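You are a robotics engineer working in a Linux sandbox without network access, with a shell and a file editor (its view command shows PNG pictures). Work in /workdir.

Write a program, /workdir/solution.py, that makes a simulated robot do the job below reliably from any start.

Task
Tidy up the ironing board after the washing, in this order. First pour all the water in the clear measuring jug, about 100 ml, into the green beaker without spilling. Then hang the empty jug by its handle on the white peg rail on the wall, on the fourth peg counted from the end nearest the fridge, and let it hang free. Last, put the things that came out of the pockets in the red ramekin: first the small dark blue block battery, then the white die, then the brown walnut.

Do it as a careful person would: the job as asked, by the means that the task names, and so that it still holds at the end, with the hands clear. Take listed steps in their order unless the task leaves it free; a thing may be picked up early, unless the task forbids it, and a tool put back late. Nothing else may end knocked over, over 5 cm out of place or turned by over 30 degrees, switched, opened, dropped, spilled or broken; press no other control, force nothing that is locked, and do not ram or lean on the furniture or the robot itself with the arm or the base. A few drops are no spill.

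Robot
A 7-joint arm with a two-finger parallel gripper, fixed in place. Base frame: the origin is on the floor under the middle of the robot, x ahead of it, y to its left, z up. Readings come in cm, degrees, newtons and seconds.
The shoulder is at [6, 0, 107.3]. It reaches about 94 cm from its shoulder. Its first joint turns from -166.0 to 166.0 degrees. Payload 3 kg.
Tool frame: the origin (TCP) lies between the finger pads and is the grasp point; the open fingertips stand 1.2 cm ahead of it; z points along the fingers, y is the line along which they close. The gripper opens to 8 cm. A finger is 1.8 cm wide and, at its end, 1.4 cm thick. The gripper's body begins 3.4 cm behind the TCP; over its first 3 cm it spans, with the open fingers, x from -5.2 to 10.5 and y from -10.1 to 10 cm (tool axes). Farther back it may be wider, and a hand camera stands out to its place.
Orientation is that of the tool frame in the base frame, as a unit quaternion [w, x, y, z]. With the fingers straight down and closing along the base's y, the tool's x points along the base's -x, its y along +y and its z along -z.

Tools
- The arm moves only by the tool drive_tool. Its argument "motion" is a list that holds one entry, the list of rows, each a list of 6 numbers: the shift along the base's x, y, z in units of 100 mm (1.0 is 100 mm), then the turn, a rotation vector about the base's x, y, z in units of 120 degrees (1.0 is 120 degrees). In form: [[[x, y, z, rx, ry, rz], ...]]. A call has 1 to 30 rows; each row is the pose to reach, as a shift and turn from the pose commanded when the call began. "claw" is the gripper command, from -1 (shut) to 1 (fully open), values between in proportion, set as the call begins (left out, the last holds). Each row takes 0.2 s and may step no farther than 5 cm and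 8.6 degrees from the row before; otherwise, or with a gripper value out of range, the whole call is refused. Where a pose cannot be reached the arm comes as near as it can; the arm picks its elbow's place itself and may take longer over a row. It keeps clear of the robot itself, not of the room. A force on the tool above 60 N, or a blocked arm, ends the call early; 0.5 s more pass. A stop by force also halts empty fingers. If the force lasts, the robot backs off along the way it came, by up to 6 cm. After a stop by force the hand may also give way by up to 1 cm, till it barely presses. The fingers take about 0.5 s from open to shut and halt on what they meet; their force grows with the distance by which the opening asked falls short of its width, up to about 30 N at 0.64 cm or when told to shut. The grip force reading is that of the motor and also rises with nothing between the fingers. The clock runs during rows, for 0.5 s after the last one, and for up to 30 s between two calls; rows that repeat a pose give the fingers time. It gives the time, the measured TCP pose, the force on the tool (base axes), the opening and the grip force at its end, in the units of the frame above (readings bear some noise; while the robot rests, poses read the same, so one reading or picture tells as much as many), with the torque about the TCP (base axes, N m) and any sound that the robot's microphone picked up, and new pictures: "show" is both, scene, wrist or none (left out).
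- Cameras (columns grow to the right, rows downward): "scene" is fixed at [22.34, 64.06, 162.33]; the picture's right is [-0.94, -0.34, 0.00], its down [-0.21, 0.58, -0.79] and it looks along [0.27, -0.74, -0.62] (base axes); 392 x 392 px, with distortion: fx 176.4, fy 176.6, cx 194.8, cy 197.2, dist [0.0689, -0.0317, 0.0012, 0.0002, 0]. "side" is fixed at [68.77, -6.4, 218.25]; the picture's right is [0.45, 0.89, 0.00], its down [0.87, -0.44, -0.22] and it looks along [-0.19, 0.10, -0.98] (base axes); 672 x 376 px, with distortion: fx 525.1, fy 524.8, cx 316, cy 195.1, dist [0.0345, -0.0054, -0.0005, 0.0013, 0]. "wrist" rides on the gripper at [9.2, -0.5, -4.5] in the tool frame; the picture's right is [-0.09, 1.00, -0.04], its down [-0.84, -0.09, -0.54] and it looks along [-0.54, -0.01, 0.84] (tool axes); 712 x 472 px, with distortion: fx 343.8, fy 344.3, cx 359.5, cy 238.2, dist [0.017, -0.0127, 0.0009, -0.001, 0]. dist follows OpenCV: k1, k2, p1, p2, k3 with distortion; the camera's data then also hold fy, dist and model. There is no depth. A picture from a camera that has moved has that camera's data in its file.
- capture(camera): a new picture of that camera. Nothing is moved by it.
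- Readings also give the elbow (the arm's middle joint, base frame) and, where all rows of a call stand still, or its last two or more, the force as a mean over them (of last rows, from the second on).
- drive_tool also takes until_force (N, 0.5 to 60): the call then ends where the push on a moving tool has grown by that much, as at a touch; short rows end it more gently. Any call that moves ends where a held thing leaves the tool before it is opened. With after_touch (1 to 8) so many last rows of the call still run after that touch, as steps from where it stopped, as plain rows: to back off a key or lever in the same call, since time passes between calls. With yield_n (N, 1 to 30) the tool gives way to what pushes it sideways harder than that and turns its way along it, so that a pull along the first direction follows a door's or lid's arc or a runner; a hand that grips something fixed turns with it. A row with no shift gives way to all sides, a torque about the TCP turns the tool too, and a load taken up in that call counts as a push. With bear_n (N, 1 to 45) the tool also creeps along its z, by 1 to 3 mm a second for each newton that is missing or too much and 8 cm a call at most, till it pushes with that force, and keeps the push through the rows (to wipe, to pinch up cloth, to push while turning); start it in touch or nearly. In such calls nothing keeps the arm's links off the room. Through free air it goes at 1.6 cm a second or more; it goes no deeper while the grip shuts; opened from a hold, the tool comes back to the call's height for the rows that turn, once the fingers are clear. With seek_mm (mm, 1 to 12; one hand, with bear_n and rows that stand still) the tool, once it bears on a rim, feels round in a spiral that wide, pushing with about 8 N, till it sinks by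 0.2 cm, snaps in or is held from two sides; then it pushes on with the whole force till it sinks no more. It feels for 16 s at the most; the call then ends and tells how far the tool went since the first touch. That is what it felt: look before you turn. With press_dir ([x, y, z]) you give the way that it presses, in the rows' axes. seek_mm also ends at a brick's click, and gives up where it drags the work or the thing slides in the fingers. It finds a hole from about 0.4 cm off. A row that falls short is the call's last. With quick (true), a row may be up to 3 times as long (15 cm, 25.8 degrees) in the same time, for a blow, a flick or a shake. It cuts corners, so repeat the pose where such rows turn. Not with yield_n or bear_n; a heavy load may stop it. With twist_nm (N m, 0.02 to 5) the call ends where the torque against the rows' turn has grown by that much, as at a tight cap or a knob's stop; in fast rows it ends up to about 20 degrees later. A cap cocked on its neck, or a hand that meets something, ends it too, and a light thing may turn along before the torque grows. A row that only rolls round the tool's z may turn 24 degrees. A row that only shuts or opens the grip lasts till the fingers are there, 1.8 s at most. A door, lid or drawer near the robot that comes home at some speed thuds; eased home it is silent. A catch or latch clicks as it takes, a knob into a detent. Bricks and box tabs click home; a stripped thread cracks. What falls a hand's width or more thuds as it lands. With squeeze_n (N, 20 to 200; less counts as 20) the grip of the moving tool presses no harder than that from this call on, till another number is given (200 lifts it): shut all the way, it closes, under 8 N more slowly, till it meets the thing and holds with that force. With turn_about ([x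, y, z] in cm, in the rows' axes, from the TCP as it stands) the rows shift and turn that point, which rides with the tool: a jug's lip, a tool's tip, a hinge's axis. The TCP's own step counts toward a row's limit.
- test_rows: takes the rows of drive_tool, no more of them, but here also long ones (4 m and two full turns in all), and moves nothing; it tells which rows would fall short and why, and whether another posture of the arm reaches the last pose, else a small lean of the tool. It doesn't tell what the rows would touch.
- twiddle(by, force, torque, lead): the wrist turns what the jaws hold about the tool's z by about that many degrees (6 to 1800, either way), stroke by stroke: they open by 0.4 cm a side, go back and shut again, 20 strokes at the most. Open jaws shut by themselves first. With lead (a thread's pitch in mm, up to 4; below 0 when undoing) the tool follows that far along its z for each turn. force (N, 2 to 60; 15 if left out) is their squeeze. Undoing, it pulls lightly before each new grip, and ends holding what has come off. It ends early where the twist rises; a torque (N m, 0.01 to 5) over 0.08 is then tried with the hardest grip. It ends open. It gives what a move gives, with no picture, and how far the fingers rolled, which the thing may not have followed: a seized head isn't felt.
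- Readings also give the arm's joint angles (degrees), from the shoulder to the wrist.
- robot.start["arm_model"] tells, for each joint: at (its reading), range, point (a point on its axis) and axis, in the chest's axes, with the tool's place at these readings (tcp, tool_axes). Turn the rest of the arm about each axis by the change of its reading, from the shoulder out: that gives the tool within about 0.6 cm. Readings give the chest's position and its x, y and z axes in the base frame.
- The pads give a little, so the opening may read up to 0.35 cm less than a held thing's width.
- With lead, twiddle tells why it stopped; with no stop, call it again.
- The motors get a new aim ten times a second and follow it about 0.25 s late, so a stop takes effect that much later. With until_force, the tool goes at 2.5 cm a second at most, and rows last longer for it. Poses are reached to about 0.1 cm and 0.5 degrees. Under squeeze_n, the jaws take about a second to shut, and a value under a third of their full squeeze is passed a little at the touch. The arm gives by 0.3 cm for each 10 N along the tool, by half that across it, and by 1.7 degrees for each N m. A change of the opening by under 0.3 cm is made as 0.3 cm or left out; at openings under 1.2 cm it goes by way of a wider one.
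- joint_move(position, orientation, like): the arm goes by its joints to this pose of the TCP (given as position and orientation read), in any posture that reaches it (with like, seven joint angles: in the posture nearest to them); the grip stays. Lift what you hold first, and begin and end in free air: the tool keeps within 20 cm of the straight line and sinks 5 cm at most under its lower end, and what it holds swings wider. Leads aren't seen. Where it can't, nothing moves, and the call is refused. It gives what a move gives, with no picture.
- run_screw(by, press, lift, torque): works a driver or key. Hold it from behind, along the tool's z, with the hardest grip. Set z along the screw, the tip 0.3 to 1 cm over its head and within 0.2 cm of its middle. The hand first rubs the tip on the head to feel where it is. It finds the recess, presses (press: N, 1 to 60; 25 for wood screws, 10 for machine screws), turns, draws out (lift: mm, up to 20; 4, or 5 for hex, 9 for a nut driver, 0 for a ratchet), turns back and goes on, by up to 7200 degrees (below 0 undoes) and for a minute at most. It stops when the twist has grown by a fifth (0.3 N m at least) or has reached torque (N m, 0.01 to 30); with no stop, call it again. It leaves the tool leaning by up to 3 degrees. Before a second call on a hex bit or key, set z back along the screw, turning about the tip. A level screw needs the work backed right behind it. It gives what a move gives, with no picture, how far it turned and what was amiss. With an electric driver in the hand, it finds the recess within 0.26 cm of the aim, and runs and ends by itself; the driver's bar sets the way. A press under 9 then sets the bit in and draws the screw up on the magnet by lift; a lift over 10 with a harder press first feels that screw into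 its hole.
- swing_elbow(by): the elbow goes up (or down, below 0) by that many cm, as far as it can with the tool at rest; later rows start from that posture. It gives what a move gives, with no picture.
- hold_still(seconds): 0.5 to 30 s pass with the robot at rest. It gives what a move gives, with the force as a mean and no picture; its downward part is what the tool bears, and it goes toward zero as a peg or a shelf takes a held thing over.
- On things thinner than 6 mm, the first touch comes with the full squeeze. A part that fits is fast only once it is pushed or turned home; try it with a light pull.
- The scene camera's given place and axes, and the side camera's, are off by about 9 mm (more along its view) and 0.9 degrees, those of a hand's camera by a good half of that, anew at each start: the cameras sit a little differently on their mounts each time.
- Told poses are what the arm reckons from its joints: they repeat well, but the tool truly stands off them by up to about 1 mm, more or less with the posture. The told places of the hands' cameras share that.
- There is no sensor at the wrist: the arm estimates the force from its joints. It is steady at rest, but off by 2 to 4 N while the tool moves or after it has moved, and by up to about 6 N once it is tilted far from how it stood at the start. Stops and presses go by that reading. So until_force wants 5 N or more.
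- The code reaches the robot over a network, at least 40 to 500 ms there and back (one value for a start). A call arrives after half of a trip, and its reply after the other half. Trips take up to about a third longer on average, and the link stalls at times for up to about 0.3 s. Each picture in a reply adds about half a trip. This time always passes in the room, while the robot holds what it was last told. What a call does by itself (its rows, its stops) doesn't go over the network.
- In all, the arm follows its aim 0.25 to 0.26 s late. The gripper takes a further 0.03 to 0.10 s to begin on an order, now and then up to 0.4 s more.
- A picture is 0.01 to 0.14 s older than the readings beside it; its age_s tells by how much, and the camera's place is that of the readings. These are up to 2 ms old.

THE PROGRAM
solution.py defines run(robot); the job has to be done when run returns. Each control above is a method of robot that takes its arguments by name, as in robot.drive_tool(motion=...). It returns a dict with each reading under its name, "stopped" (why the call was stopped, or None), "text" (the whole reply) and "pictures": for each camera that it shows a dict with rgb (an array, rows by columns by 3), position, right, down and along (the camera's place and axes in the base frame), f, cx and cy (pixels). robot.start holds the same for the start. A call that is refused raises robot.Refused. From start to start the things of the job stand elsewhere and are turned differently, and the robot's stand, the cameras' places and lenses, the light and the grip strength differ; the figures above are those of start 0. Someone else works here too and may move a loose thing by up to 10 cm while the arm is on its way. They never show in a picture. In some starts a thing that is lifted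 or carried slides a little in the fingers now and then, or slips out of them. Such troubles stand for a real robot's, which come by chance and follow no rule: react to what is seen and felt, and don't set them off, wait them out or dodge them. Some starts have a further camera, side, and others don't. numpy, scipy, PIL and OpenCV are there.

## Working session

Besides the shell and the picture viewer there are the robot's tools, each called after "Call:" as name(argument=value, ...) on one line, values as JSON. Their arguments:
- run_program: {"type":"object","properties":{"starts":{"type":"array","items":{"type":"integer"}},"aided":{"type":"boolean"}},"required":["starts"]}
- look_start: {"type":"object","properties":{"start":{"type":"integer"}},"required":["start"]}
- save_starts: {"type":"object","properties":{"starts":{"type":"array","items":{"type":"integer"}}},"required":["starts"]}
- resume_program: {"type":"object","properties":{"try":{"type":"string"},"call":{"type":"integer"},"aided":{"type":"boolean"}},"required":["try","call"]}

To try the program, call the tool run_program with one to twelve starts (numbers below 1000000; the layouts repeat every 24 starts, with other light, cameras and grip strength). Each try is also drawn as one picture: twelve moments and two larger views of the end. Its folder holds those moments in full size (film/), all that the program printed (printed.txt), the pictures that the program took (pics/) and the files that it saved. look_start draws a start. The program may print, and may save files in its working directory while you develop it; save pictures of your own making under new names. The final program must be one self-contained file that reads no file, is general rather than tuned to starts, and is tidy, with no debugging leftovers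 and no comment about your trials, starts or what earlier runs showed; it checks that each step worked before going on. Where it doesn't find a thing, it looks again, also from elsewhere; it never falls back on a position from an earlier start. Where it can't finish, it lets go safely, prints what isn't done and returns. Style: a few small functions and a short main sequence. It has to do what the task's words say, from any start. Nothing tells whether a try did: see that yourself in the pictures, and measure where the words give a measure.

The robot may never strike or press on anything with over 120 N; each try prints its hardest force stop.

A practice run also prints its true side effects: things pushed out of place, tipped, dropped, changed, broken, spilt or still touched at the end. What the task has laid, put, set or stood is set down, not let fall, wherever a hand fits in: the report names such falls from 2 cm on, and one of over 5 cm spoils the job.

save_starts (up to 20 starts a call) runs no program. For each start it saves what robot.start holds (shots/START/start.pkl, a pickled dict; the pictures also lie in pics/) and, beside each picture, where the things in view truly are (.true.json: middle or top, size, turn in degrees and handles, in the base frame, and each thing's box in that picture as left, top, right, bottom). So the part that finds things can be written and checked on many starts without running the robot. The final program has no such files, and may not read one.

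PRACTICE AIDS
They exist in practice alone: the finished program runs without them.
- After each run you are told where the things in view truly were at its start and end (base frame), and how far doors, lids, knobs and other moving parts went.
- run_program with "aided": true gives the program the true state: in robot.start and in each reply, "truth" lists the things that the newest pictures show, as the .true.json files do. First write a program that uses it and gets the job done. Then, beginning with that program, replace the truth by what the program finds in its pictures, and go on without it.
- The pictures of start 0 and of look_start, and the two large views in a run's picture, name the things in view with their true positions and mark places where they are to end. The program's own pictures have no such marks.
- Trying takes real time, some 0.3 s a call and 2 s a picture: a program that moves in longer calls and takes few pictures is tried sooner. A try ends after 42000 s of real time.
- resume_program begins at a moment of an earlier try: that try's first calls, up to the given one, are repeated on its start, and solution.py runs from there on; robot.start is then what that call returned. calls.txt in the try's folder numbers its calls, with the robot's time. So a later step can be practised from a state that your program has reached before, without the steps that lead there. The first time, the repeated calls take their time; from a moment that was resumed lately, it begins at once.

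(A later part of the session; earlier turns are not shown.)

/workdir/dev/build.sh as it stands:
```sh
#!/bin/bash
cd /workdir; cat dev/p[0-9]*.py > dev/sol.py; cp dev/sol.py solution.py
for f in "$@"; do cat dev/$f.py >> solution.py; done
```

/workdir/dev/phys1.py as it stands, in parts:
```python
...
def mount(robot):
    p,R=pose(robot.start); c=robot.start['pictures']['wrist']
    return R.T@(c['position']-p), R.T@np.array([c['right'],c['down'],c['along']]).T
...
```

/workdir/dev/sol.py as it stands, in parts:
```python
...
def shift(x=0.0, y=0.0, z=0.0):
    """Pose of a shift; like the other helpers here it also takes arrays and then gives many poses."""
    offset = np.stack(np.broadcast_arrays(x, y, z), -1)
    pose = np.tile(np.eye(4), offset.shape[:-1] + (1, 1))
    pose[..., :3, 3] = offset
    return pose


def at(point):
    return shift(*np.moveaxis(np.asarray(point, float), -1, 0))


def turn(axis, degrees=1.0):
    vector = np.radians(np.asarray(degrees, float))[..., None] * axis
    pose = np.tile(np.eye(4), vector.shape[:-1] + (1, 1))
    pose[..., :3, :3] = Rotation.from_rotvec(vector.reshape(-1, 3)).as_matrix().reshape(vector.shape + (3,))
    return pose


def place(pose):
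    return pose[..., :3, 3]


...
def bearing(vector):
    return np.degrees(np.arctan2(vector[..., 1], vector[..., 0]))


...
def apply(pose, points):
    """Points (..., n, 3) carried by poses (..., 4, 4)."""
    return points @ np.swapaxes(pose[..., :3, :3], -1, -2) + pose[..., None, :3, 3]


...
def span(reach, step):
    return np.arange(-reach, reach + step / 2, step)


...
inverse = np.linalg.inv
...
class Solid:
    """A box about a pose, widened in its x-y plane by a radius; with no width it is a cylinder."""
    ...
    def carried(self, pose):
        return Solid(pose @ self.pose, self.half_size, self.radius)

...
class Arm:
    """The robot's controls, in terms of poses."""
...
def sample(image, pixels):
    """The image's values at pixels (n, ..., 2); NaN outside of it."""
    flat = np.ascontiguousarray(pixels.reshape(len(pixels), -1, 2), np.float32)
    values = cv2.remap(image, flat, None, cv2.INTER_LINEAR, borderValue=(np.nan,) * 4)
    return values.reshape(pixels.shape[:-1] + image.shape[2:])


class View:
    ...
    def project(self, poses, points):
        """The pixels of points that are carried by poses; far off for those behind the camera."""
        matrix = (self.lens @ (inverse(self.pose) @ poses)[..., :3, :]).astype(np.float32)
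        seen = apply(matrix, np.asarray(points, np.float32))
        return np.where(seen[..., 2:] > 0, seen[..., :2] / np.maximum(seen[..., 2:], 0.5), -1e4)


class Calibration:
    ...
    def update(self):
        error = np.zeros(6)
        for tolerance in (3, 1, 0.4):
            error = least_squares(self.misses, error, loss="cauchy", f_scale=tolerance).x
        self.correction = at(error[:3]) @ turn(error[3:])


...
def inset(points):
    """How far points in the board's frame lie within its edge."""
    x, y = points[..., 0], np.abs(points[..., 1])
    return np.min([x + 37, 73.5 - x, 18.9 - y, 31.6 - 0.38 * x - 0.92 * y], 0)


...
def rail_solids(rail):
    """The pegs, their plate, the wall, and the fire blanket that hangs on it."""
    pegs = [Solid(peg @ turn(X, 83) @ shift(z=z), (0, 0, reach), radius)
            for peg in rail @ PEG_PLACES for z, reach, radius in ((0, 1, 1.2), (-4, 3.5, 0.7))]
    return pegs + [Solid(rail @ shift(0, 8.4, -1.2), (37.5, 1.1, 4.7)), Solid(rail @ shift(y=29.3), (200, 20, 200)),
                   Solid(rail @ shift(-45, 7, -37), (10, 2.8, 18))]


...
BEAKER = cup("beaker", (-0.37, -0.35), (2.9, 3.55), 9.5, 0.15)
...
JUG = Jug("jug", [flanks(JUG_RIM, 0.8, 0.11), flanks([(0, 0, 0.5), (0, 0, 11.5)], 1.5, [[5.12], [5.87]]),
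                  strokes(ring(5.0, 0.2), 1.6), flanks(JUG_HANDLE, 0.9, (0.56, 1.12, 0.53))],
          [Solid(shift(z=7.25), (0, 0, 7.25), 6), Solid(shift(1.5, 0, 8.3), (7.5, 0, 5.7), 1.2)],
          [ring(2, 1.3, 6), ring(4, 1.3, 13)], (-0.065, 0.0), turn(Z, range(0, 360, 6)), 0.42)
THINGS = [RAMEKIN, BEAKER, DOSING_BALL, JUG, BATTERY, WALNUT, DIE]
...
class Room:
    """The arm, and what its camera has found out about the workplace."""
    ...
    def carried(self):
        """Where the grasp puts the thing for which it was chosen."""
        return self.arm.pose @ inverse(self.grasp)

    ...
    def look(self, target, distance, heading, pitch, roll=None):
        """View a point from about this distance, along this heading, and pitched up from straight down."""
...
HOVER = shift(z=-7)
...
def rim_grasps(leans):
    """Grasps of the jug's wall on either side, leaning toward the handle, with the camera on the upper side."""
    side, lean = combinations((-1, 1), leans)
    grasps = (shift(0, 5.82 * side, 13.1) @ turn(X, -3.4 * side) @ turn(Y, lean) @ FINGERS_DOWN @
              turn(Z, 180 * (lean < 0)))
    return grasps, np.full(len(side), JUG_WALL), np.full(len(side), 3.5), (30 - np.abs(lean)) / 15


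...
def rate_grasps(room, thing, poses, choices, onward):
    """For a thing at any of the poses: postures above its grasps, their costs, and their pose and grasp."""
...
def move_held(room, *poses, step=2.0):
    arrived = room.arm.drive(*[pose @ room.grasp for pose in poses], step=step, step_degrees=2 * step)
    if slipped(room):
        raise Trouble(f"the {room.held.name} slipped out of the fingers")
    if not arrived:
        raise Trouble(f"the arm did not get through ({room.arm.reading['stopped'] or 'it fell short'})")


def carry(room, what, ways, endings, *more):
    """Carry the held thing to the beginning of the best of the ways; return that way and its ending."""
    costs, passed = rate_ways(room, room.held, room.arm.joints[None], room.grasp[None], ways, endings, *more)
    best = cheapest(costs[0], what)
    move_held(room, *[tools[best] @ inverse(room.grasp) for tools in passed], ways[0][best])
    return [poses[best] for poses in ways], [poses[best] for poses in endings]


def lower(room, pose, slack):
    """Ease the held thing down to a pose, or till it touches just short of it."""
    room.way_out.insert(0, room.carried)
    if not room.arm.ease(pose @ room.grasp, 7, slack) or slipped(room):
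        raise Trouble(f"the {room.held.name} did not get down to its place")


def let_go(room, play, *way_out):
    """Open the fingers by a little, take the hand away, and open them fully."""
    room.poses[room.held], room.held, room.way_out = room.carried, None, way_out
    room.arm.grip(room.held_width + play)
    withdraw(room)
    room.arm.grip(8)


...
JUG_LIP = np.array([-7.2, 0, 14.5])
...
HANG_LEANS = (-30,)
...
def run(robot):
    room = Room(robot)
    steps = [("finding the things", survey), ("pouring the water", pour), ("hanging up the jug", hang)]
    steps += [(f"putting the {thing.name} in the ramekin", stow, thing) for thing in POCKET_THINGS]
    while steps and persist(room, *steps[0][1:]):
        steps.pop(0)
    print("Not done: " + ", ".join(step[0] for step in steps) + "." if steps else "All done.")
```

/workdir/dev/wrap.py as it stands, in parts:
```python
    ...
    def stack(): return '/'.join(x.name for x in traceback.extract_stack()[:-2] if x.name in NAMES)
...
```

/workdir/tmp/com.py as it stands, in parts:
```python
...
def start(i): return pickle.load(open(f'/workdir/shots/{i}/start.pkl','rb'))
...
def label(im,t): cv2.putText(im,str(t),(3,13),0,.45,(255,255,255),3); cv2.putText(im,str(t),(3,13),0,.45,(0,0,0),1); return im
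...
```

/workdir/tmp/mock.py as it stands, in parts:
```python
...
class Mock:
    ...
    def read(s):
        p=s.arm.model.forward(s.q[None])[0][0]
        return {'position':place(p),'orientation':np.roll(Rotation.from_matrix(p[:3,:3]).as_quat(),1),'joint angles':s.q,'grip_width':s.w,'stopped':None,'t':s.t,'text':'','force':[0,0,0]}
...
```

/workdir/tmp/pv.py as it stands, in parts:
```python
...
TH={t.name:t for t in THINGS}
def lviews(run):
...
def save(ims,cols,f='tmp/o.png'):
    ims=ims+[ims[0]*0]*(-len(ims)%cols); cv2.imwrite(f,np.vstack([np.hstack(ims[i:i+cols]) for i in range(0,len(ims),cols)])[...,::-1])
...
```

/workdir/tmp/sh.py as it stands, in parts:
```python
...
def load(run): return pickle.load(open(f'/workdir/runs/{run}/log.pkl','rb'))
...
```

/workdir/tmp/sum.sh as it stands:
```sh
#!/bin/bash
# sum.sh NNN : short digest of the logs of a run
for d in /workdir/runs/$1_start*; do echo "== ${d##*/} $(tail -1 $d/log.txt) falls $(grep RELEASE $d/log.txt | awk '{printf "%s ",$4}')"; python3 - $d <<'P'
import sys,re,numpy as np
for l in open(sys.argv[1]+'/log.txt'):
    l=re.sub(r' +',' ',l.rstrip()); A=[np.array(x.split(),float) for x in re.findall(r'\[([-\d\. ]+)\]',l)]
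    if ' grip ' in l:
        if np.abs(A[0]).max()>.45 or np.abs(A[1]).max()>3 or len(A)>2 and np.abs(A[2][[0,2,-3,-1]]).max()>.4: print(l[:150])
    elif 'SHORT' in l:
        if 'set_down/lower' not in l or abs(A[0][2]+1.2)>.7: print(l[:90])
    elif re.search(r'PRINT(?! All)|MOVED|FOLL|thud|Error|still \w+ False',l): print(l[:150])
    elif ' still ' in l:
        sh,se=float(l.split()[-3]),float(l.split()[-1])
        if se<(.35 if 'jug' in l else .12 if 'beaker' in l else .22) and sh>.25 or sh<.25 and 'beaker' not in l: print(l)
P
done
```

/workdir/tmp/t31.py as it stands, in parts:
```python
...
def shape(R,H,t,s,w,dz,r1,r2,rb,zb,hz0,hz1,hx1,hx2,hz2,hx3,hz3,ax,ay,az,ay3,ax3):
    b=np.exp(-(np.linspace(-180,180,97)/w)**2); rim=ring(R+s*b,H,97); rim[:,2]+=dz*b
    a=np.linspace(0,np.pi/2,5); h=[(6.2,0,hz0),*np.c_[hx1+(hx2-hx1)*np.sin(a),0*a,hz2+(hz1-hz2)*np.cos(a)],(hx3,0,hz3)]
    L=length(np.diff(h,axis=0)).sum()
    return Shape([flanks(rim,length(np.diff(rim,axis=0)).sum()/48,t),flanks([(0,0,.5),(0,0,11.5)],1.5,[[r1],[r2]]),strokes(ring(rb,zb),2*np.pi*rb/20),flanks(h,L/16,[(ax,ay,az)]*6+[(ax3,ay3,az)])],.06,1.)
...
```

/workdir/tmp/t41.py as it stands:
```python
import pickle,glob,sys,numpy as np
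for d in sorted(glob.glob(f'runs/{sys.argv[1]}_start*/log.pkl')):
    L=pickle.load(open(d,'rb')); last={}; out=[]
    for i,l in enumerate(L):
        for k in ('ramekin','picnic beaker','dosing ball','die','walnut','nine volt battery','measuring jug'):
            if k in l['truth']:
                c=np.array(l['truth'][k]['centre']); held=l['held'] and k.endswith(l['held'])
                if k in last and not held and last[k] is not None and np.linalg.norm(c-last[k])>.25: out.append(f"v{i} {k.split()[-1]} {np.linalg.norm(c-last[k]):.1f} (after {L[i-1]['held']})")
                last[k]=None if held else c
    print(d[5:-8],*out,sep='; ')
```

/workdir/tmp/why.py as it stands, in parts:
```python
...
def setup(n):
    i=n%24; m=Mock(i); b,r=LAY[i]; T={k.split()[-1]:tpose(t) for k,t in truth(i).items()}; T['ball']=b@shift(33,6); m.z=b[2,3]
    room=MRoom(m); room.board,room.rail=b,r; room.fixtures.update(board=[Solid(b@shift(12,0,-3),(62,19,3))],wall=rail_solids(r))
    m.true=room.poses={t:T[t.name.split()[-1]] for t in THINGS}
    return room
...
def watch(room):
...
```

Call:
run_program(starts=[26,29,32,46,51,59], aided=true)

```text
start 26: the program ran to its end; ended at 493 s after 181 calls; force stops 0; side effects: none; picture: runs/020_start26/film.png
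truly, at the start (base frame, cm): measuring jug middle [9.4, 35.4, 94.8], turned 100.0 degrees; picnic beaker middle [9.7, 61.8, 92.3], turned 26.0 degrees; nine volt battery middle [34.2, 58.5, 88.8], turned -102.0 degrees; ramekin middle [43.9, 44.7, 89.7], turned 37.0 degrees; die middle [43.5, 65.4, 88.5], turned -152.0 degrees; walnut middle [41.6, 34.8, 89.0], turned -38.0 degrees
truly, at the end (base frame, cm): measuring jug middle [30.3, 46.1, 94.8], turned 138.0 degrees; picnic beaker middle [9.7, 61.8, 92.3], turned 26.0 degrees; nine volt battery middle [34.2, 58.5, 88.8], turned -102.0 degrees; ramekin middle [43.9, 44.7, 89.7], turned 37.0 degrees; die middle [43.5, 65.4, 88.5], turned -152.0 degrees; walnut middle [41.6, 34.8, 89.0], turned -38.0 degrees; dosing ball middle [44.0, 57.3, 90.3], turned -84.0 degrees; ironing board middle [23.6, 49.2, 43.5], turned 6.0 degrees
Trouble: there is no clear way to the jug.
Trouble: there is no clear way to the jug.
Trouble: there is no clear way to the jug.
Trouble: there is no clear way to the jug.
Not done: hanging up the jug, putting the battery in the ramekin, putting the die in the ramekin, putting the walnut in the ramekin.

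start 29: the program ran to its end; ended at 421 s after 201 calls; force stops 0; side effects: none; picture: runs/020_start29/film.png
truly, at the start (base frame, cm): measuring jug middle [64.9, 39.8, 95.5], turned 88.0 degrees; picnic beaker middle [34.7, 60.2, 93.0], turned 166.0 degrees; nine volt battery middle [53.1, 12.2, 89.6], turned 84.0 degrees; ramekin middle [65.3, 8.0, 90.4], turned 33.0 degrees; die middle [49.2, 21.4, 89.2], turned 0.0 degrees; walnut middle [77.5, 24.3, 89.8], turned -65.0 degrees
truly, at the end (base frame, cm): measuring jug middle [58.6, 57.2, 135.7], turned 117.0 degrees; picnic beaker middle [34.7, 60.2, 93.0], turned 166.0 degrees; nine volt battery middle [72.1, 5.4, 90.2], turned 30.0 degrees; ramekin middle [73.0, 4.2, 90.4], turned 33.0 degrees; die middle [74.9, 4.5, 89.8], turned -32.0 degrees; walnut middle [72.6, 2.7, 90.4], turned -37.0 degrees; dosing ball middle [80.8, 14.8, 91.0], turned -137.0 degrees; ironing board middle [62.1, 26.2, 44.2], turned -47.0 degrees
All done.

start 32: the program ran to its end; ended at 434 s after 208 calls; force stops 0; side effects: none; picture: runs/020_start32/film.png
truly, at the start (base frame, cm): measuring jug middle [49.2, 42.6, 95.8], turned -3.0 degrees; picnic beaker middle [31.4, 37.9, 93.3], turned -107.0 degrees; nine volt battery middle [68.9, 54.1, 89.9], turned -168.0 degrees; ramekin middle [65.6, 36.0, 90.7], turned -95.0 degrees; die middle [50.2, 58.0, 89.5], turned -67.0 degrees; walnut middle [60.6, 47.6, 90.1], turned 132.0 degrees
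truly, at the end (base frame, cm): measuring jug middle [37.1, 62.6, 136.0], turned 12.0 degrees; picnic beaker middle [31.4, 37.9, 93.3], turned -107.0 degrees; nine volt battery middle [65.0, 34.8, 90.5], turned 158.0 degrees; ramekin middle [65.5, 36.0, 90.7], turned -94.0 degrees; die middle [64.2, 37.6, 90.1], turned -99.0 degrees; walnut middle [67.4, 36.4, 90.9], turned 129.0 degrees; dosing ball middle [76.4, 51.4, 91.3], turned -88.0 degrees; ironing board middle [55.5, 44.8, 44.5], turned 2.0 degrees
All done.

start 46: the program ran to its end; ended at 419 s after 205 calls; force stops 0; side effects: none; picture: runs/020_start46/film.png
truly, at the start (base frame, cm): measuring jug middle [32.5, 58.3, 95.2], turned -44.0 degrees; picnic beaker middle [0.7, 68.8, 92.7], turned -11.0 degrees; nine volt battery middle [8.3, 52.2, 89.2], turned -42.0 degrees; ramekin middle [37.2, 29.4, 90.1], turned -26.0 degrees; die middle [31.9, 72.2, 88.9], turned 20.0 degrees; walnut middle [39.4, 36.8, 89.4], turned -62.0 degrees
truly, at the end (base frame, cm): measuring jug middle [51.3, 60.3, 135.4], turned 127.0 degrees; picnic beaker middle [0.7, 68.8, 92.7], turned -11.0 degrees; nine volt battery middle [36.2, 28.5, 89.8], turned -60.0 degrees; ramekin middle [37.2, 29.0, 90.1], turned -28.0 degrees; die middle [39.1, 28.1, 89.5], turned -70.0 degrees; walnut middle [37.8, 30.8, 90.1], turned 1.0 degrees; dosing ball middle [52.6, 43.5, 90.7], turned -128.0 degrees; ironing board middle [32.3, 51.8, 43.9], turned -38.0 degrees
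All done.

start 51: the program ran to its end; ended at 440 s after 215 calls; force stops 0; side effects: none; picture: runs/020_start51/film.png
truly, at the start (base frame, cm): measuring jug middle [40.5, 36.9, 94.7], turned 81.0 degrees; picnic beaker middle [11.3, 29.7, 92.2], turned 59.0 degrees; nine volt battery middle [64.8, 29.7, 88.8], turned 155.0 degrees; ramekin middle [55.2, 46.1, 89.6], turned 66.0 degrees; die middle [45.0, 24.2, 88.3], turned -163.0 degrees; walnut middle [77.7, 21.1, 89.0], turned -52.0 degrees
truly, at the end (base frame, cm): measuring jug middle [44.0, 66.9, 134.8], turned 16.0 degrees; picnic beaker middle [11.3, 29.7, 92.2], turned 59.0 degrees; nine volt battery middle [55.4, 44.8, 89.4], turned -152.0 degrees; ramekin middle [54.6, 46.2, 89.6], turned 73.0 degrees; die middle [52.7, 46.6, 88.9], turned 127.0 degrees; walnut middle [55.5, 47.9, 89.6], turned -49.0 degrees; dosing ball middle [74.7, 45.0, 90.2], turned -85.0 degrees; ironing board middle [54.2, 37.2, 43.4], turned 5.0 degrees
Trouble: the fingers missed the die.
All done.

start 59: the program ran to its end; ended at 450 s after 202 calls; force stops 0; side effects: none; picture: runs/020_start59/film.png
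truly, at the start (base frame, cm): measuring jug middle [28.7, 39.0, 95.3], turned 6.0 degrees; picnic beaker middle [5.5, 42.9, 92.8], turned 124.0 degrees; nine volt battery middle [66.3, 35.8, 89.3], turned 103.0 degrees; ramekin middle [43.5, 41.2, 90.2], turned -96.0 degrees; die middle [44.3, 51.0, 88.9], turned 81.0 degrees; walnut middle [59.0, 28.6, 89.5], turned -9.0 degrees
truly, at the end (base frame, cm): measuring jug middle [39.8, 62.2, 135.4], turned 12.0 degrees; picnic beaker middle [5.5, 42.9, 92.8], turned 124.0 degrees; nine volt battery middle [43.2, 39.8, 89.9], turned 159.0 degrees; ramekin middle [43.5, 41.0, 90.2], turned -97.0 degrees; die middle [41.6, 42.4, 89.5], turned 61.0 degrees; walnut middle [44.8, 42.0, 90.1], turned 14.0 degrees; dosing ball middle [63.7, 50.3, 90.8], turned -89.0 degrees; ironing board middle [42.8, 44.0, 44.0], turned 1.0 degrees
All done.
```

```bash
cd /workdir && tmp/sum.sh 020; python3 tmp/t41.py 020
```

```text
== 020_start26  493.2 cpu 168 MB 415 falls 
 190.2 v21 grip pour/set_down [-0. 0.1 0. ] [0.9 3.5 0. ] err [-0. 0.12 -0.25 0.05 0.44 -0.28]
 282.4 PRINT Trouble: there is no clear way to the jug.
 302.7 v34 grip hang/take/pick_up [-0.2 -0.1 0.8] [1. 4.8 0.9] err [ 0.02 0.12 -0.06 -0.01 0.24 -0.01]
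 350.9 PRINT Trouble: there is no clear way to the jug.
 419.4 PRINT Trouble: there is no clear way to the jug.
 486.9 PRINT Trouble: there is no clear way to the jug.
 493.2 PRINT Not done: hanging up the jug, putting the battery in the ramekin, putting the die in the ramekin, putting the walnut in the ramekin.
== 020_start29  420.4 cpu 109 MB 421 falls 1.6 1.5 2.4 
 100.7 v17 grip pour/take/pick_up [-0. 0. -0.7] [-0.9 -1.6 2.8] err [-0.14 0.28 -0.97 -0.19 0.72 -1.23]
 108.5 v18 grip pour/approach [0.1 0. 0.8] [ 0.2 1.5 -5.3] err [-0.22 0.01 0.01 -0.2 -0.29 0.05]
 207.9 v27 grip hang/take/pick_up [-0. -0.1 0.3] [ 1.3 -6.9 1.2] err [ 0.02 -0.04 -0.12 0.05 -0.05 -0.19]
 224.8 v29 grip hang/thread [ 0.1 -0. 0.1] [-0.1 -3.6 -0.1] err [-0.05 -0.14 -0.08 -0.07 -0.13 -0.24]
 287.1 FOLLOWED ramekin [73.03 4.03 88.41]
 287.1 v39 MOVED ramekin [65.28 8. 88.41] -> [73.03 4.03 88.41]
 287.1 v39 still ramekin False shown 1.00 sees 0.47
== 020_start32  434.0 cpu 98 MB 407 falls 1.7 1.8 2.9 
 369.0 #168 SHORT stow/lower [-0.04 -0.07 -0.63] [ 0.18 -0.13 0.25] [ 31.2 37. -2.2 85.8 1
== 020_start46  419.2 cpu 104 MB 414 falls 1.5 1.6 3.0 
 404.0 v58 still ramekin True shown 0.74 sees 0.21
== 020_start51  440.0 cpu 104 MB 420 falls 1.7 1.6 2.6 
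 114.3 v19 grip pour/approach [-0. -0.1 -0.1] [ 0.5 -0.2 -0.1] err [-0.12 0.13 -0.35 -0.17 0.17 -0.53]
 336.5 PRINT Trouble: the fingers missed the die.
 343.5 FOLLOWED die [41.35 32.58 87.43]
 343.5 v47 MOVED die [44.88 24.32 87.43] -> [41.35 32.58 87.43]
 356.8 v50 grip stow/take/pick_up [ 0. -0. 0.] [-0. -0. -0.] err [-0.02 -0.04 -0.51]
 370.2 v51 grip stow/approach [ 0. -0. 0.] [-0. -0. -0.] err [ 0.06 -0.02 -0.47]
 372.4 v52 grip stow/approach [ 0. -0. 0.] [-0. -0. -0.] err [ 0.02 -0.02 -0.46]
 421.1 v60 grip stow/approach [0. 0. 0.] [-0. 0. -0.] err [ 0. -0.04 -0.94]
 423.2 v61 grip stow/approach [0. 0. 0.] [-0. 0. -0.] err [ 0.01 -0.02 -1.03]
== 020_start59  449.9 cpu 103 MB 415 falls 1.6 1.1 2.9 
020_start26
020_start29; v37 ramekin 8.6 (after None); v60 die 0.6 (after walnut)
020_start32; v59 die 1.6 (after walnut)
020_start46; v41 ramekin 0.4 (after battery); v59 die 1.1 (after walnut)
020_start51; v47 die 9.0 (after None); v53 ramekin 0.6 (after die); v53 battery 0.3 (after die); v62 die 0.7 (after walnut)
020_start59; v59 die 1.6 (after walnut)
```

```bash
cd /workdir; grep -vE " grip |#" runs/020_start26/log.txt | cut -c1-170 | head -48; cat tmp/why.py
```

```text
   9.8 board [12.06 47.34 87.32] 0.52
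  35.3 v6 x4 ramekin [43.95 44.7  87.49] 11 s 0.30 c 0.39 err [ 0.05 -0.   -0.11]
  35.3 v6 x4 beaker [ 9.49 61.89 87.49] 20 s 0.68 c 0.62 err [-0.21  0.09 -0.06]
  35.3 v6 x4 dosing ball [44.11 57.32 87.49] 23 s 0.52 c 0.60 err [ 0.11  0.02 -0.06]
  35.3 v6 x4 jug [ 9.61 33.89 87.49] 100 s 0.84 c 0.78 err [-0.04 -0.08 -0.06]
  35.3 v6 x4 battery [34.08 58.34 87.49] 80 s 0.44 c 0.78 err [-0.12 -0.16 -0.01]
  35.3 v6 x4 walnut [41.58 34.72 87.49] 119 s 0.50 c 0.89 err [-0.02 -0.08 -0.01]
  35.3 v6 x4 die [43.43 65.12 87.49] 23 s 0.25 c 0.78 err [-0.07 -0.28 -0.13]
  56.0 rail [10.74 27.61 55.89] 0.53 [0.6  0.47 0.45 0.37 0.43 0.46]
  73.6 rail [10.79 26.94 56.01] 0.53 [0.55 0.51 0.48 0.47 0.47 0.48]
  87.0 v12 x2 beaker [ 9.56 61.83 87.49] 15 s 0.59 c 0.61 err [-0.14  0.03 -0.06]
 103.6 v15 x3 jug [ 9.64 33.91 87.49] 101 s 0.83 c 0.84 err [-0.03 -0.06 -0.06]
 112.0 travel the jug 2.4 [ 77.  -7.   4. 126.  -7.  91. -20.] off 7.0
 113.8 v16 x1 jug [ 9.47 33.8  87.49] 101 s 0.71 c 0.97 err [-0.21 -0.18 -0.06]
 113.8 v16 still jug True shown 1.00 sees 0.69
 123.1 way the beaker 1.8
 132.2 v18 x1 beaker [ 9.48 61.69 87.49] 5 s 0.59 c 0.56 err [-0.22 -0.11 -0.06]
 132.2 v18 still beaker True shown 1.00 sees 0.52
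 137.3 v19 still beaker True shown 0.18 sees 0.23
 171.5 way set the jug down 32.5
 219.3 v25 x3 jug [25.53 52.33 87.49] 163 s 0.69 c 0.39 err [ 0.04 -0.05 -0.06]
 224.0 travel the jug 0.3 [ 48.  21.  39.  97. -42.  82. -65.] off 1.0
 225.9 v26 x1 jug [25.47 52.25 87.49] 162 s 0.62 c 0.20 err [-0.01 -0.11 -0.06]
 225.9 v26 still jug True shown 1.00 sees 0.58
 235.2 way set the jug down 32.1
 282.4 v32 x3 jug [31.36 45.09 87.49] 134 s 0.62 c 0.30 err [-0.05  0.04 -0.06]
 282.4 PRINT Trouble: there is no clear way to the jug.
 291.5 travel the jug 0.3 [ 69.  16.   2.  98. -26.  84. -58.] off 4.0
 293.4 v33 x1 jug [31.35 45.01 87.49] 133 s 0.61 c 0.17 err [-0.04 -0.03 -0.06]
 293.4 v33 still jug True shown 1.00 sees 0.59
 302.7 way set the jug down 32.0
 350.9 v39 x3 jug [31.28 44.97 87.49] 135 s 0.63 c 0.31 err [-0.05 -0.01 -0.06]
 350.9 PRINT Trouble: there is no clear way to the jug.
 359.7 travel the jug 0.3 [ 69.  16.   2.  98. -26.  84. -59.] off 4.0
 361.6 v40 x1 jug [31.28 44.88 87.49] 134 s 0.60 c 0.19 err [-0.03 -0.08 -0.06]
 361.6 v40 still jug True shown 1.00 sees 0.57
 371.0 way set the jug down 32.0
 419.4 v46 x3 jug [31.42 45.09 87.49] 137 s 0.62 c 0.31 err [-0.04 -0.02 -0.06]
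 419.4 PRINT Trouble: there is no clear way to the jug.
 428.4 travel the jug 0.3 [ 70.  16.   2.  99. -27.  83. -59.] off 4.0
 430.3 v47 x1 jug [31.39 45.01 87.49] 136 s 0.60 c 0.18 err [-0.05 -0.08 -0.06]
 430.3 v47 still jug True shown 1.00 sees 0.58
 439.5 way set the jug down 31.9
 486.9 v53 x3 jug [31.31 45.15 87.49] 138 s 0.63 c 0.33 err [-0.07  0.01 -0.06]
 486.9 PRINT Trouble: there is no clear way to the jug.
 493.2 PRINT Not done: hanging up the jug, putting the battery in the ramekin, putting the die in the ramekin, putting the walnut in the ramekin.
 493.2 cpu 168 MB 415
from mock import *
import collections
def setup(n):
    i=n%24; m=Mock(i); b,r=LAY[i]; T={k.split()[-1]:tpose(t) for k,t in truth(i).items()}; T['ball']=b@shift(33,6); m.z=b[2,3]
    room=MRoom(m); room.board,room.rail=b,r; room.fixtures.update(board=[Solid(b@shift(12,0,-3),(62,19,3))],wall=rail_solids(r))
    m.true=room.poses={t:T[t.name.split()[-1]] for t in THINGS}
    return room
def names(room):
    d={}
    for k,g in room.fixtures.items():
        for i,s in enumerate(g): d[tuple(place(s.pose).round(1))]=f"{k}{i}"
    for t,p in room.poses.items():
        for s in t.bulk: d[tuple(place(p@s.pose).round(1))]=t.name
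    for i,s in enumerate(room.arm.model.stand): d[tuple(place(s.pose).round(1))]=f"stand{i}"
    return d
def watch(room):
    M=room.arm.model; C=collections.Counter(); st=M.strain; so=M.solve
    def strain(joints,solids,tip):
        c=st(joints,solids,tip); N=names(room)
        pose, points, axes = M.forward(joints)
        elbow, wrist, bulge = points[:, 3], points[:, 5], 7 * axes[:, 5]
        links = np.stack([wrist, wrist + bulge, wrist + bulge - 12 * axes[:, 4], wrist - 24 * axes[:, 4], elbow], 1)
        centres = np.concatenate([links, apply(pose, M.hand[:, :3]), apply(pose, tip[..., :3])], 1)
        radii = np.r_[7, 7, 6, 8, 11, M.hand[:, 3], tip[0, :, 3]]; S=M.stand+solids
        g=np.array([s.distance(centres) for s in S])-radii
        slack = np.minimum(joints - EASY_RANGE[:, 0], EASY_RANGE[:, 1] - joints)
        for k in np.where(~np.isfinite(c))[0]:
            if slack[k].min()<=0: C[f"J{slack[k].argmin()+1}"]+=1
            else:
                s,b=np.unravel_index(g[:,k].argmin(),g[:,k].shape)
                C[(N.get(tuple(place(S[s].pose).round(1)),'?'),f"link{b}" if b<5 else f"hand{b-5}" if b<5+len(M.hand) else "finger" if b<9+len(M.hand) else "load")]+=1
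        return c
    def solve(j,g,r):
        j,ok=so(j,g,r); C[f'unreached{r}']+=int((~ok).sum()); return j,ok
    M.strain,M.solve=strain,solve
    return C
if __name__=='__main__':
  for n in (1,7,11,15):
    room=setup(n); C=watch(room); room.arm.model.strain(room.arm.joints[None],room.solids(),fingers(8)); print(n,C,room.arm.joints,place(room.arm.pose),{k:place(v[0].pose) for k,v in room.fixtures.items() if k in('scene','side')})
  for n in (0,6,14,21,22,3):
    room=setup(n); C=watch(room); b=inverse(room.board)
    print(n,'sh',place(b@at(room.arm.model.shoulder)),'jug',place(b@room.poses[JUG]),round(bearing((b@room.poses[JUG])[:3,0])),'beaker',place(b@room.poses[BEAKER]),'rail',place(b@room.rail),'cam',place(b@room.fixtures['scene'][0].pose))
    print(rate_grasps(room,JUG,room.poses[JUG][None],rim_grasps(POUR_LEANS),pouring_ways)[1],C.most_common(8))
```

View /workdir/runs/020_start26/film.png

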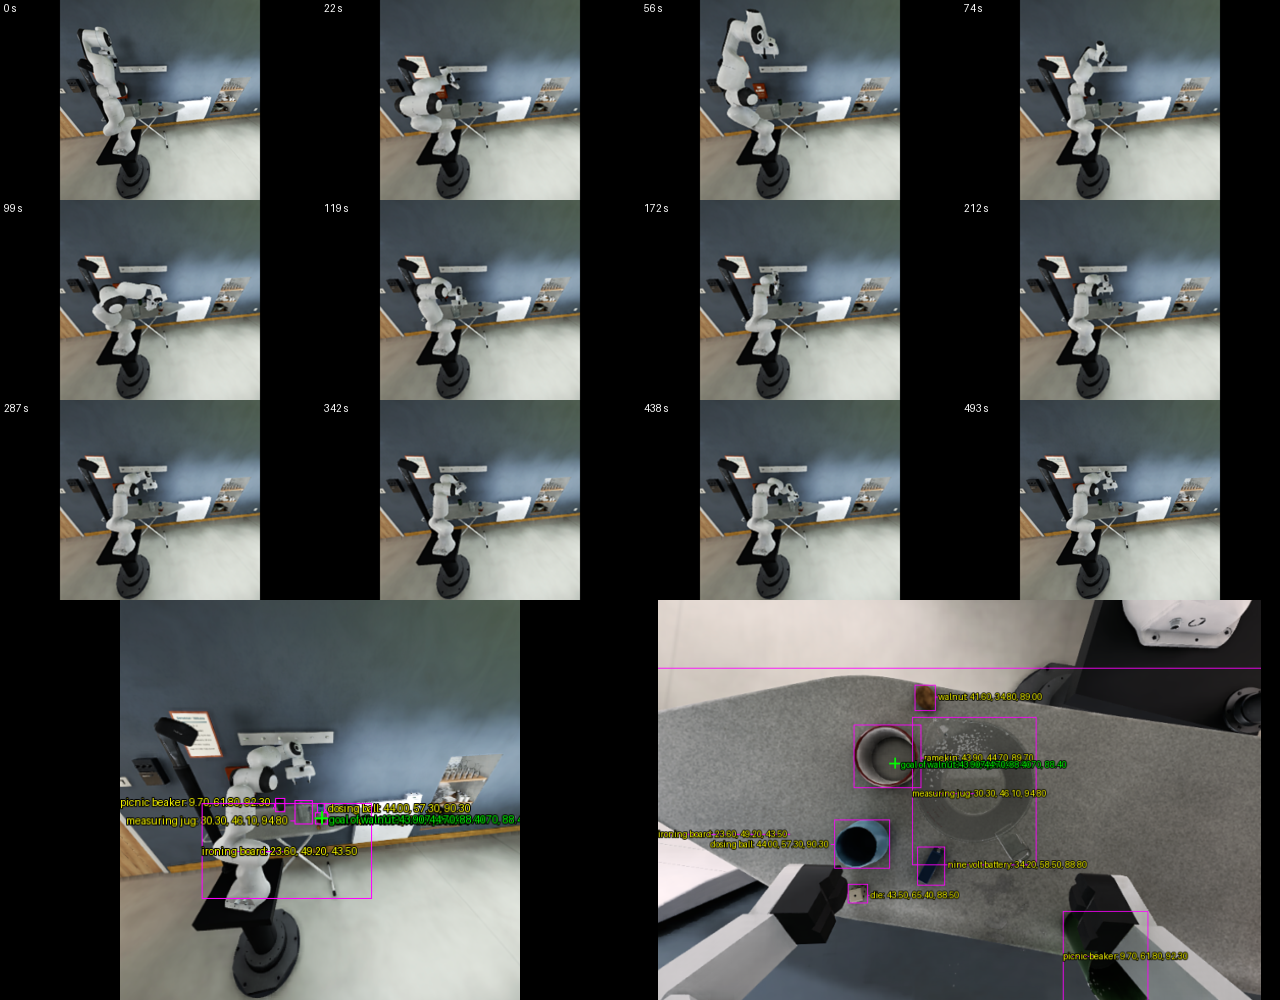

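```bash
cd /workdir && cat > tmp/real.py <<'E'
"""real(run, n): mock room as believed at view n of a recorded run"""
from why import *
from pv import *
def real(run,n):
    V=lviews(run); l=V.L[n]; room=setup(int(run.split('start')[1])); m=room.m
    room.board,room.rail=l['board'],l['rail']; room.fixtures=dict(board=[Solid(room.board@shift(12,0,-3),(62,19,3))],wall=rail_solids(room.rail))
    m.true=room.poses={TH[k]:p for k,p in l['poses'].items()}; m.z=room.board[2,3]
    room.arm.mount=inverse(V[n].tool)@V[n].told_pose; room.arm.model.hand[-1,:3]=place(room.arm.mount@shift(z=-1.6))
    m.q=np.array(l['state']['joint angles']); room.arm.reading=m.read()
    return room,V
if __name__=='__main__':
    room,V=real('020_start26',32); print(room.arm.model.hand[-1],[Arm(Mock(i)).model.hand[-1,:3].round(1).tolist() for i in range(0,40)])
    room.fixtures.update({k:[Solid(at(p['position']),(0,0,4),6)] for k,p in start(26)['pictures'].items() if k!='wrist'})
    C=watch(room); print(rate_grasps(room,JUG,room.poses[JUG][None],rim_grasps(HANG_LEANS),hanging_ways)[1],C.most_common(8))
    save([np.array(V.L[i]['pic']['rgb']) for i in (18,19,20,53)],2)
E
python3 tmp/real.py
```

```text
[ 9.37  0.07 -5.39  2.5 ] [[10.0, -0.4, -5.7], [10.2, -0.1, -5.6], [10.2, 0.6, -5.7], [9.2, -0.1, -5.7], [9.9, 0.1, -5.6], [9.6, -0.5, -5.5], [9.7, 0.1, -5.3], [9.8, 0.0, -5.7], [10.4, -0.3, -6.0], [10.2, -0.3, -6.0], [10.1, 0.1, -5.8], [9.4, -0.4, -5.8], [9.7, 0.5, -5.9], [9.7, -0.3, -5.4], [9.8, -0.5, -5.5], [9.8, -0.1, -5.9], [9.7, 0.1, -5.5], [9.3, -0.3, -5.7], [9.4, -0.6, -5.6], [10.1, -0.4, -5.6], [9.9, 0.0, -5.8], [9.8, -0.3, -5.7], [9.3, -0.4, -5.3], [9.6, 0.2, -5.6], [10.0, 0.1, -6.0], [9.5, 0.4, -5.8], [9.4, 0.0, -5.4], [10.2, 0.7, -6.0], [9.7, 0.3, -5.8], [10.4, 0.5, -6.1], [9.9, 0.3, -6.0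], [10.1, 0.3, -6.1], [9.6, 0.1, -5.9], [10.0, 0.0, -5.7], [9.9, 0.5, -5.9], [9.2, -0.5, -5.5], [9.4, 0.3, -5.5], [9.7, -0.0, -5.8], [9.7, -0.2, -5.4], [9.7, -0.2, -5.8]]
[inf inf inf inf inf inf] [('J7', 60), ('J4', 42), ('unreached3', 36), (('stand1', 'link4'), 14), (('stand2', 'link3'), 14), (('wall8', 'hand0'), 2), (('wall10', 'hand16'), 2), (('wall10', 'hand20'), 2)]
```

View /workdir/tmp/o.png

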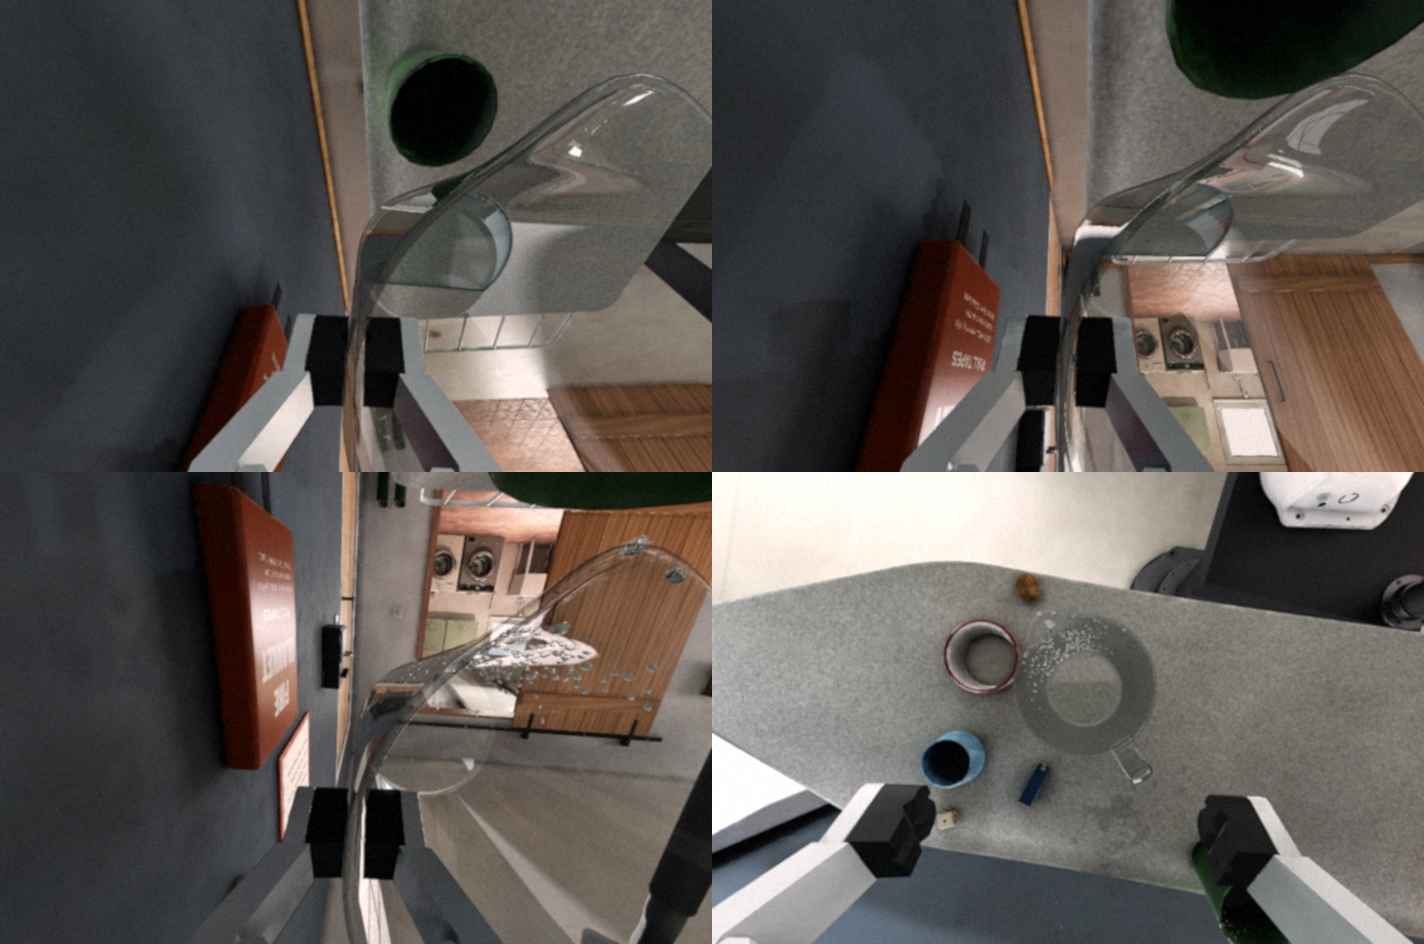

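```bash
cd /workdir; cat > tmp/wet.py <<'E'
from pv import *
import glob,warnings; warnings.simplefilter('ignore')
ims=[]
for r in [d[5:-8] for a in sys.argv[1:] for d in sorted(glob.glob(f'runs/{a}*/log.pkl'))]:
    V=lviews(r); k=[i for i,l in enumerate(V.L) if l['tag']=='pour'][0]; l=V.L[k]; b=place(l['poses']['beaker']); J=V[k].tool@inverse(l['grasp'])
    F=at(b)@turn(Z,bearing(J[:3,2])); g=span(22,.17); x,y=np.meshgrid(g,-g); P=np.stack([x,y,0*x],-1); S=[]
    on=inset(apply(inverse(l['board'])@F,P))>0
    for i in range(k+1,len(V)):
        v=V[i]; im=sample(v.log,v.project(F,P.reshape(-1,3)).reshape(P.shape[:2]+(2,))).mean(2); im[~on]=np.nan
        if np.isfinite(im).mean()>.1: S.append(im-np.nanmedian(im))
        V.L[i].pop('v')
    m=np.nan_to_num(np.nanmedian(S,0),nan=-1); ims.append(label(np.repeat((170+m*330).clip(0,255).astype(np.uint8)[...,None],3,2).copy(),r[1:].replace('start','')))
save(ims,6)
E
python3 tmp/wet.py 016 017 020
```

```text
(no output)
```

View /workdir/tmp/o.png

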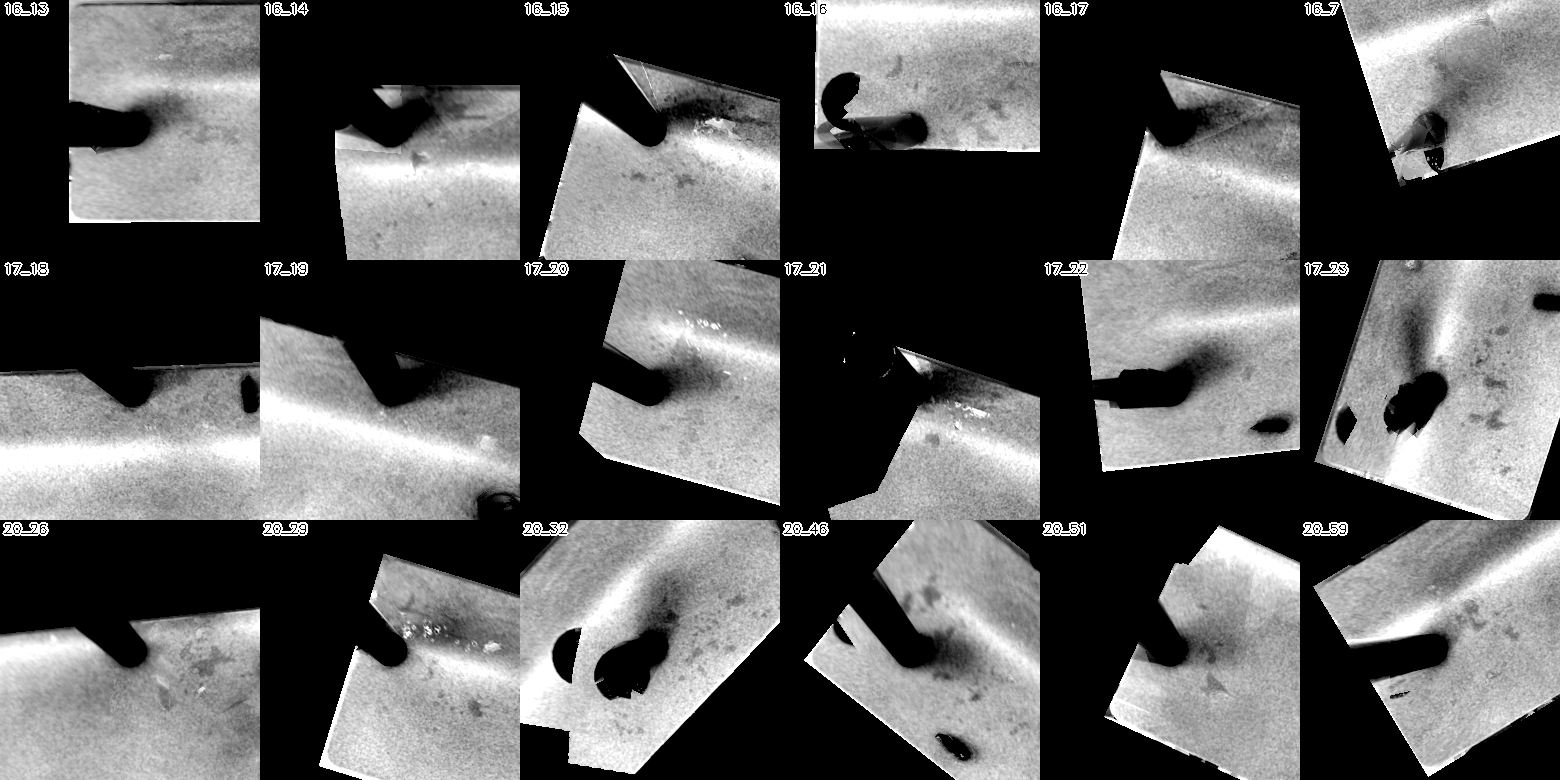

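```bash
cd /workdir && cat > dev/x2.py <<'E'

# pouring experiments (resume just before tipping)
import pickle
def run(robot):
    exec(open('/workdir/tmp/variant.py').read(),globals())
    L=pickle.load(open(f'/workdir/runs/{RUN}/log.pkl','rb')); k=[i for i,l in enumerate(L) if l['tag']=='pour'][0]; l=L[k]; TH={t.name:t for t in THINGS}
    class P:
        start={**robot.start,'pictures':robot.capture(camera='wrist')['pictures']}
        def __getattr__(s,k): return getattr(robot,k)
    room=Room(P()); room.board,room.rail,room.grasp,room.held,room.held_width=l['board'],l['rail'],l['grasp'],JUG,.48
    room.calibration.correction=l['cal']; room.calibration.features=[0]*16; room.poses={TH[k]:p for k,p in l['poses'].items()}
    room.fixtures=dict(board=[Solid(room.board@shift(12,0,-3),(62,19,3))],wall=rail_solids(room.rail))
    F=at(place(room.poses[BEAKER]))@turn(Z,bearing(room.carried[:3,2])); mouth=F@shift(z=9.5)@turn(Z,180)
    pose=lambda tilt,back,above: mouth@shift(back,0,above)@turn(Y,-tilt)@at(-JUG_LIP)
    t=room.arm.reading['t']; variant(room,pose); t=room.arm.reading['t']-t
    move_held(room,pose(55,.6,3),pose(30,-3,14)); home=room.poses[JUG]
    way,(p,)=carry(room,'home',[(shift(z=z)@home)[None] for z in (13,2)],[home[None]],np.zeros(1)); move_held(room,way[-1]); lower(room,shift(z=-1.2)@p,4); let_go(room,3,room.arm.pose@HOVER@inverse(room.grasp))
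    vs=[room.look(place(F@shift(6)),42,bearing(F[:3,0])+s,18) for s in (90,-90)]
    g=span(24,.1); x,y=np.meshgrid(g+4,-g); Q=np.stack([x,y,0*x],-1); on=inset(apply(inverse(room.board)@F,Q))>0
    S=[np.where(on,sample(v.log,v.project(F,Q.reshape(-1,3)).reshape(Q.shape[:2]+(2,))).mean(2),np.nan) for v in vs]
    m=np.nan_to_num(np.fmax(*[s-np.nanmedian(s) for s in S]),nan=-1); cv2.imwrite('wet.png',(170+m*330).clip(0,255).astype(np.uint8)); print(round(t),'s')
    open('variant.py','w').write(open('/workdir/tmp/variant.py').read())
E
cat > tmp/variant.py <<'E'
RUN='020_start32'
def variant(room,pose):
    ims=[]
    for tilt in (66,70,73,76,79,82,85,88,91,95,99,102):
        move_held(room,pose(tilt,.6,np.interp(tilt,(55,75),(3,1.4))),step=.3)
        ims.append([np.array(room.arm.robot.capture(camera=c)['pictures'][c]['rgb']) for c in ('wrist','scene')])
    pickle.dump(ims,open('ims.pkl','wb'))
E
dev/build.sh x2; python3 - <<'E'
import pickle
L=pickle.load(open('/workdir/runs/020_start32/log.pkl','rb'))
print([(i,l['call'],l['state']['t']) for i,l in enumerate(L) if l['tag'] in('pour','pour/approach')])
s=pickle.load(open('/workdir/shots/32/start.pkl','rb')); print({k:p['position'] for k,p in s['pictures'].items()})
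E
sed -n '54,68p' runs/020_start32/calls.txt | tr '\n' ';'
```

```text
[(18, 51, 110.1), (19, 53, 114.6), (20, 57, 135.4)]
{'scene': array([ 21.8 , -48.88, 163.39]), 'wrist': array([ -2.36,  33.02, 157.04]), 'side': array([  8.42,  50.62, 216.91])}
54 130.1 s drive_tool;55 135.4 s drive_tool;56 135.6 s capture;57 138.5 s drive_tool;58 141.2 s hold_still;59 147.8 s drive_tool;60 169.0 s drive_tool;61 174.5 s drive_tool;62 174.7 s capture;63 178.5 s drive_tool;64 178.8 s capture;65 182.4 s drive_tool;66 184.1 s drive_tool;67 186.2 s drive_tool;68 187.9 s drive_tool;
```

Call:
resume_program(try="020_start32", call=52)

```text
start 32: the program ran to its end; ended at 180 s after 49 calls; force stops 0; side effects: none; picture: runs/021_start32/film.png
truly, at the start (base frame, cm): measuring jug middle [49.2, 42.6, 95.8], turned -3.0 degrees; picnic beaker middle [31.4, 37.9, 93.3], turned -107.0 degrees; nine volt battery middle [68.9, 54.1, 89.9], turned -168.0 degrees; ramekin middle [65.6, 36.0, 90.7], turned -95.0 degrees; die middle [50.2, 58.0, 89.5], turned -67.0 degrees; walnut middle [60.6, 47.6, 90.1], turned 132.0 degrees
truly, at the end (base frame, cm): measuring jug middle [49.4, 42.6, 95.8], turned -1.0 degrees; picnic beaker middle [31.4, 37.9, 93.3], turned -107.0 degrees; nine volt battery middle [68.9, 54.1, 89.9], turned -168.0 degrees; ramekin middle [65.6, 36.0, 90.7], turned -95.0 degrees; die middle [50.2, 58.0, 89.5], turned -67.0 degrees; walnut middle [60.6, 47.6, 90.1], turned 132.0 degrees; ironing board middle [55.5, 44.8, 44.5], turned 2.0 degrees; dosing ball middle [76.4, 51.4, 91.3], turned -88.0 degrees
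35 s
```

```bash
cd /workdir && python3 - <<'E'
import sys; sys.path.insert(0,'tmp')
from pv import *
I=pickle.load(open('runs/021_start32/ims.pkl','rb'))
save([label(cv2.resize(a,(427,283),interpolation=cv2.INTER_AREA),str(t)) for (a,b),t in zip(I,(66,70,73,76,79,82,85,88,91,95,99))]+[cv2.resize(cv2.imread('runs/021_start32/wet.png')[80:400],(427,283))],4)
E
```

```text
(no output)
```

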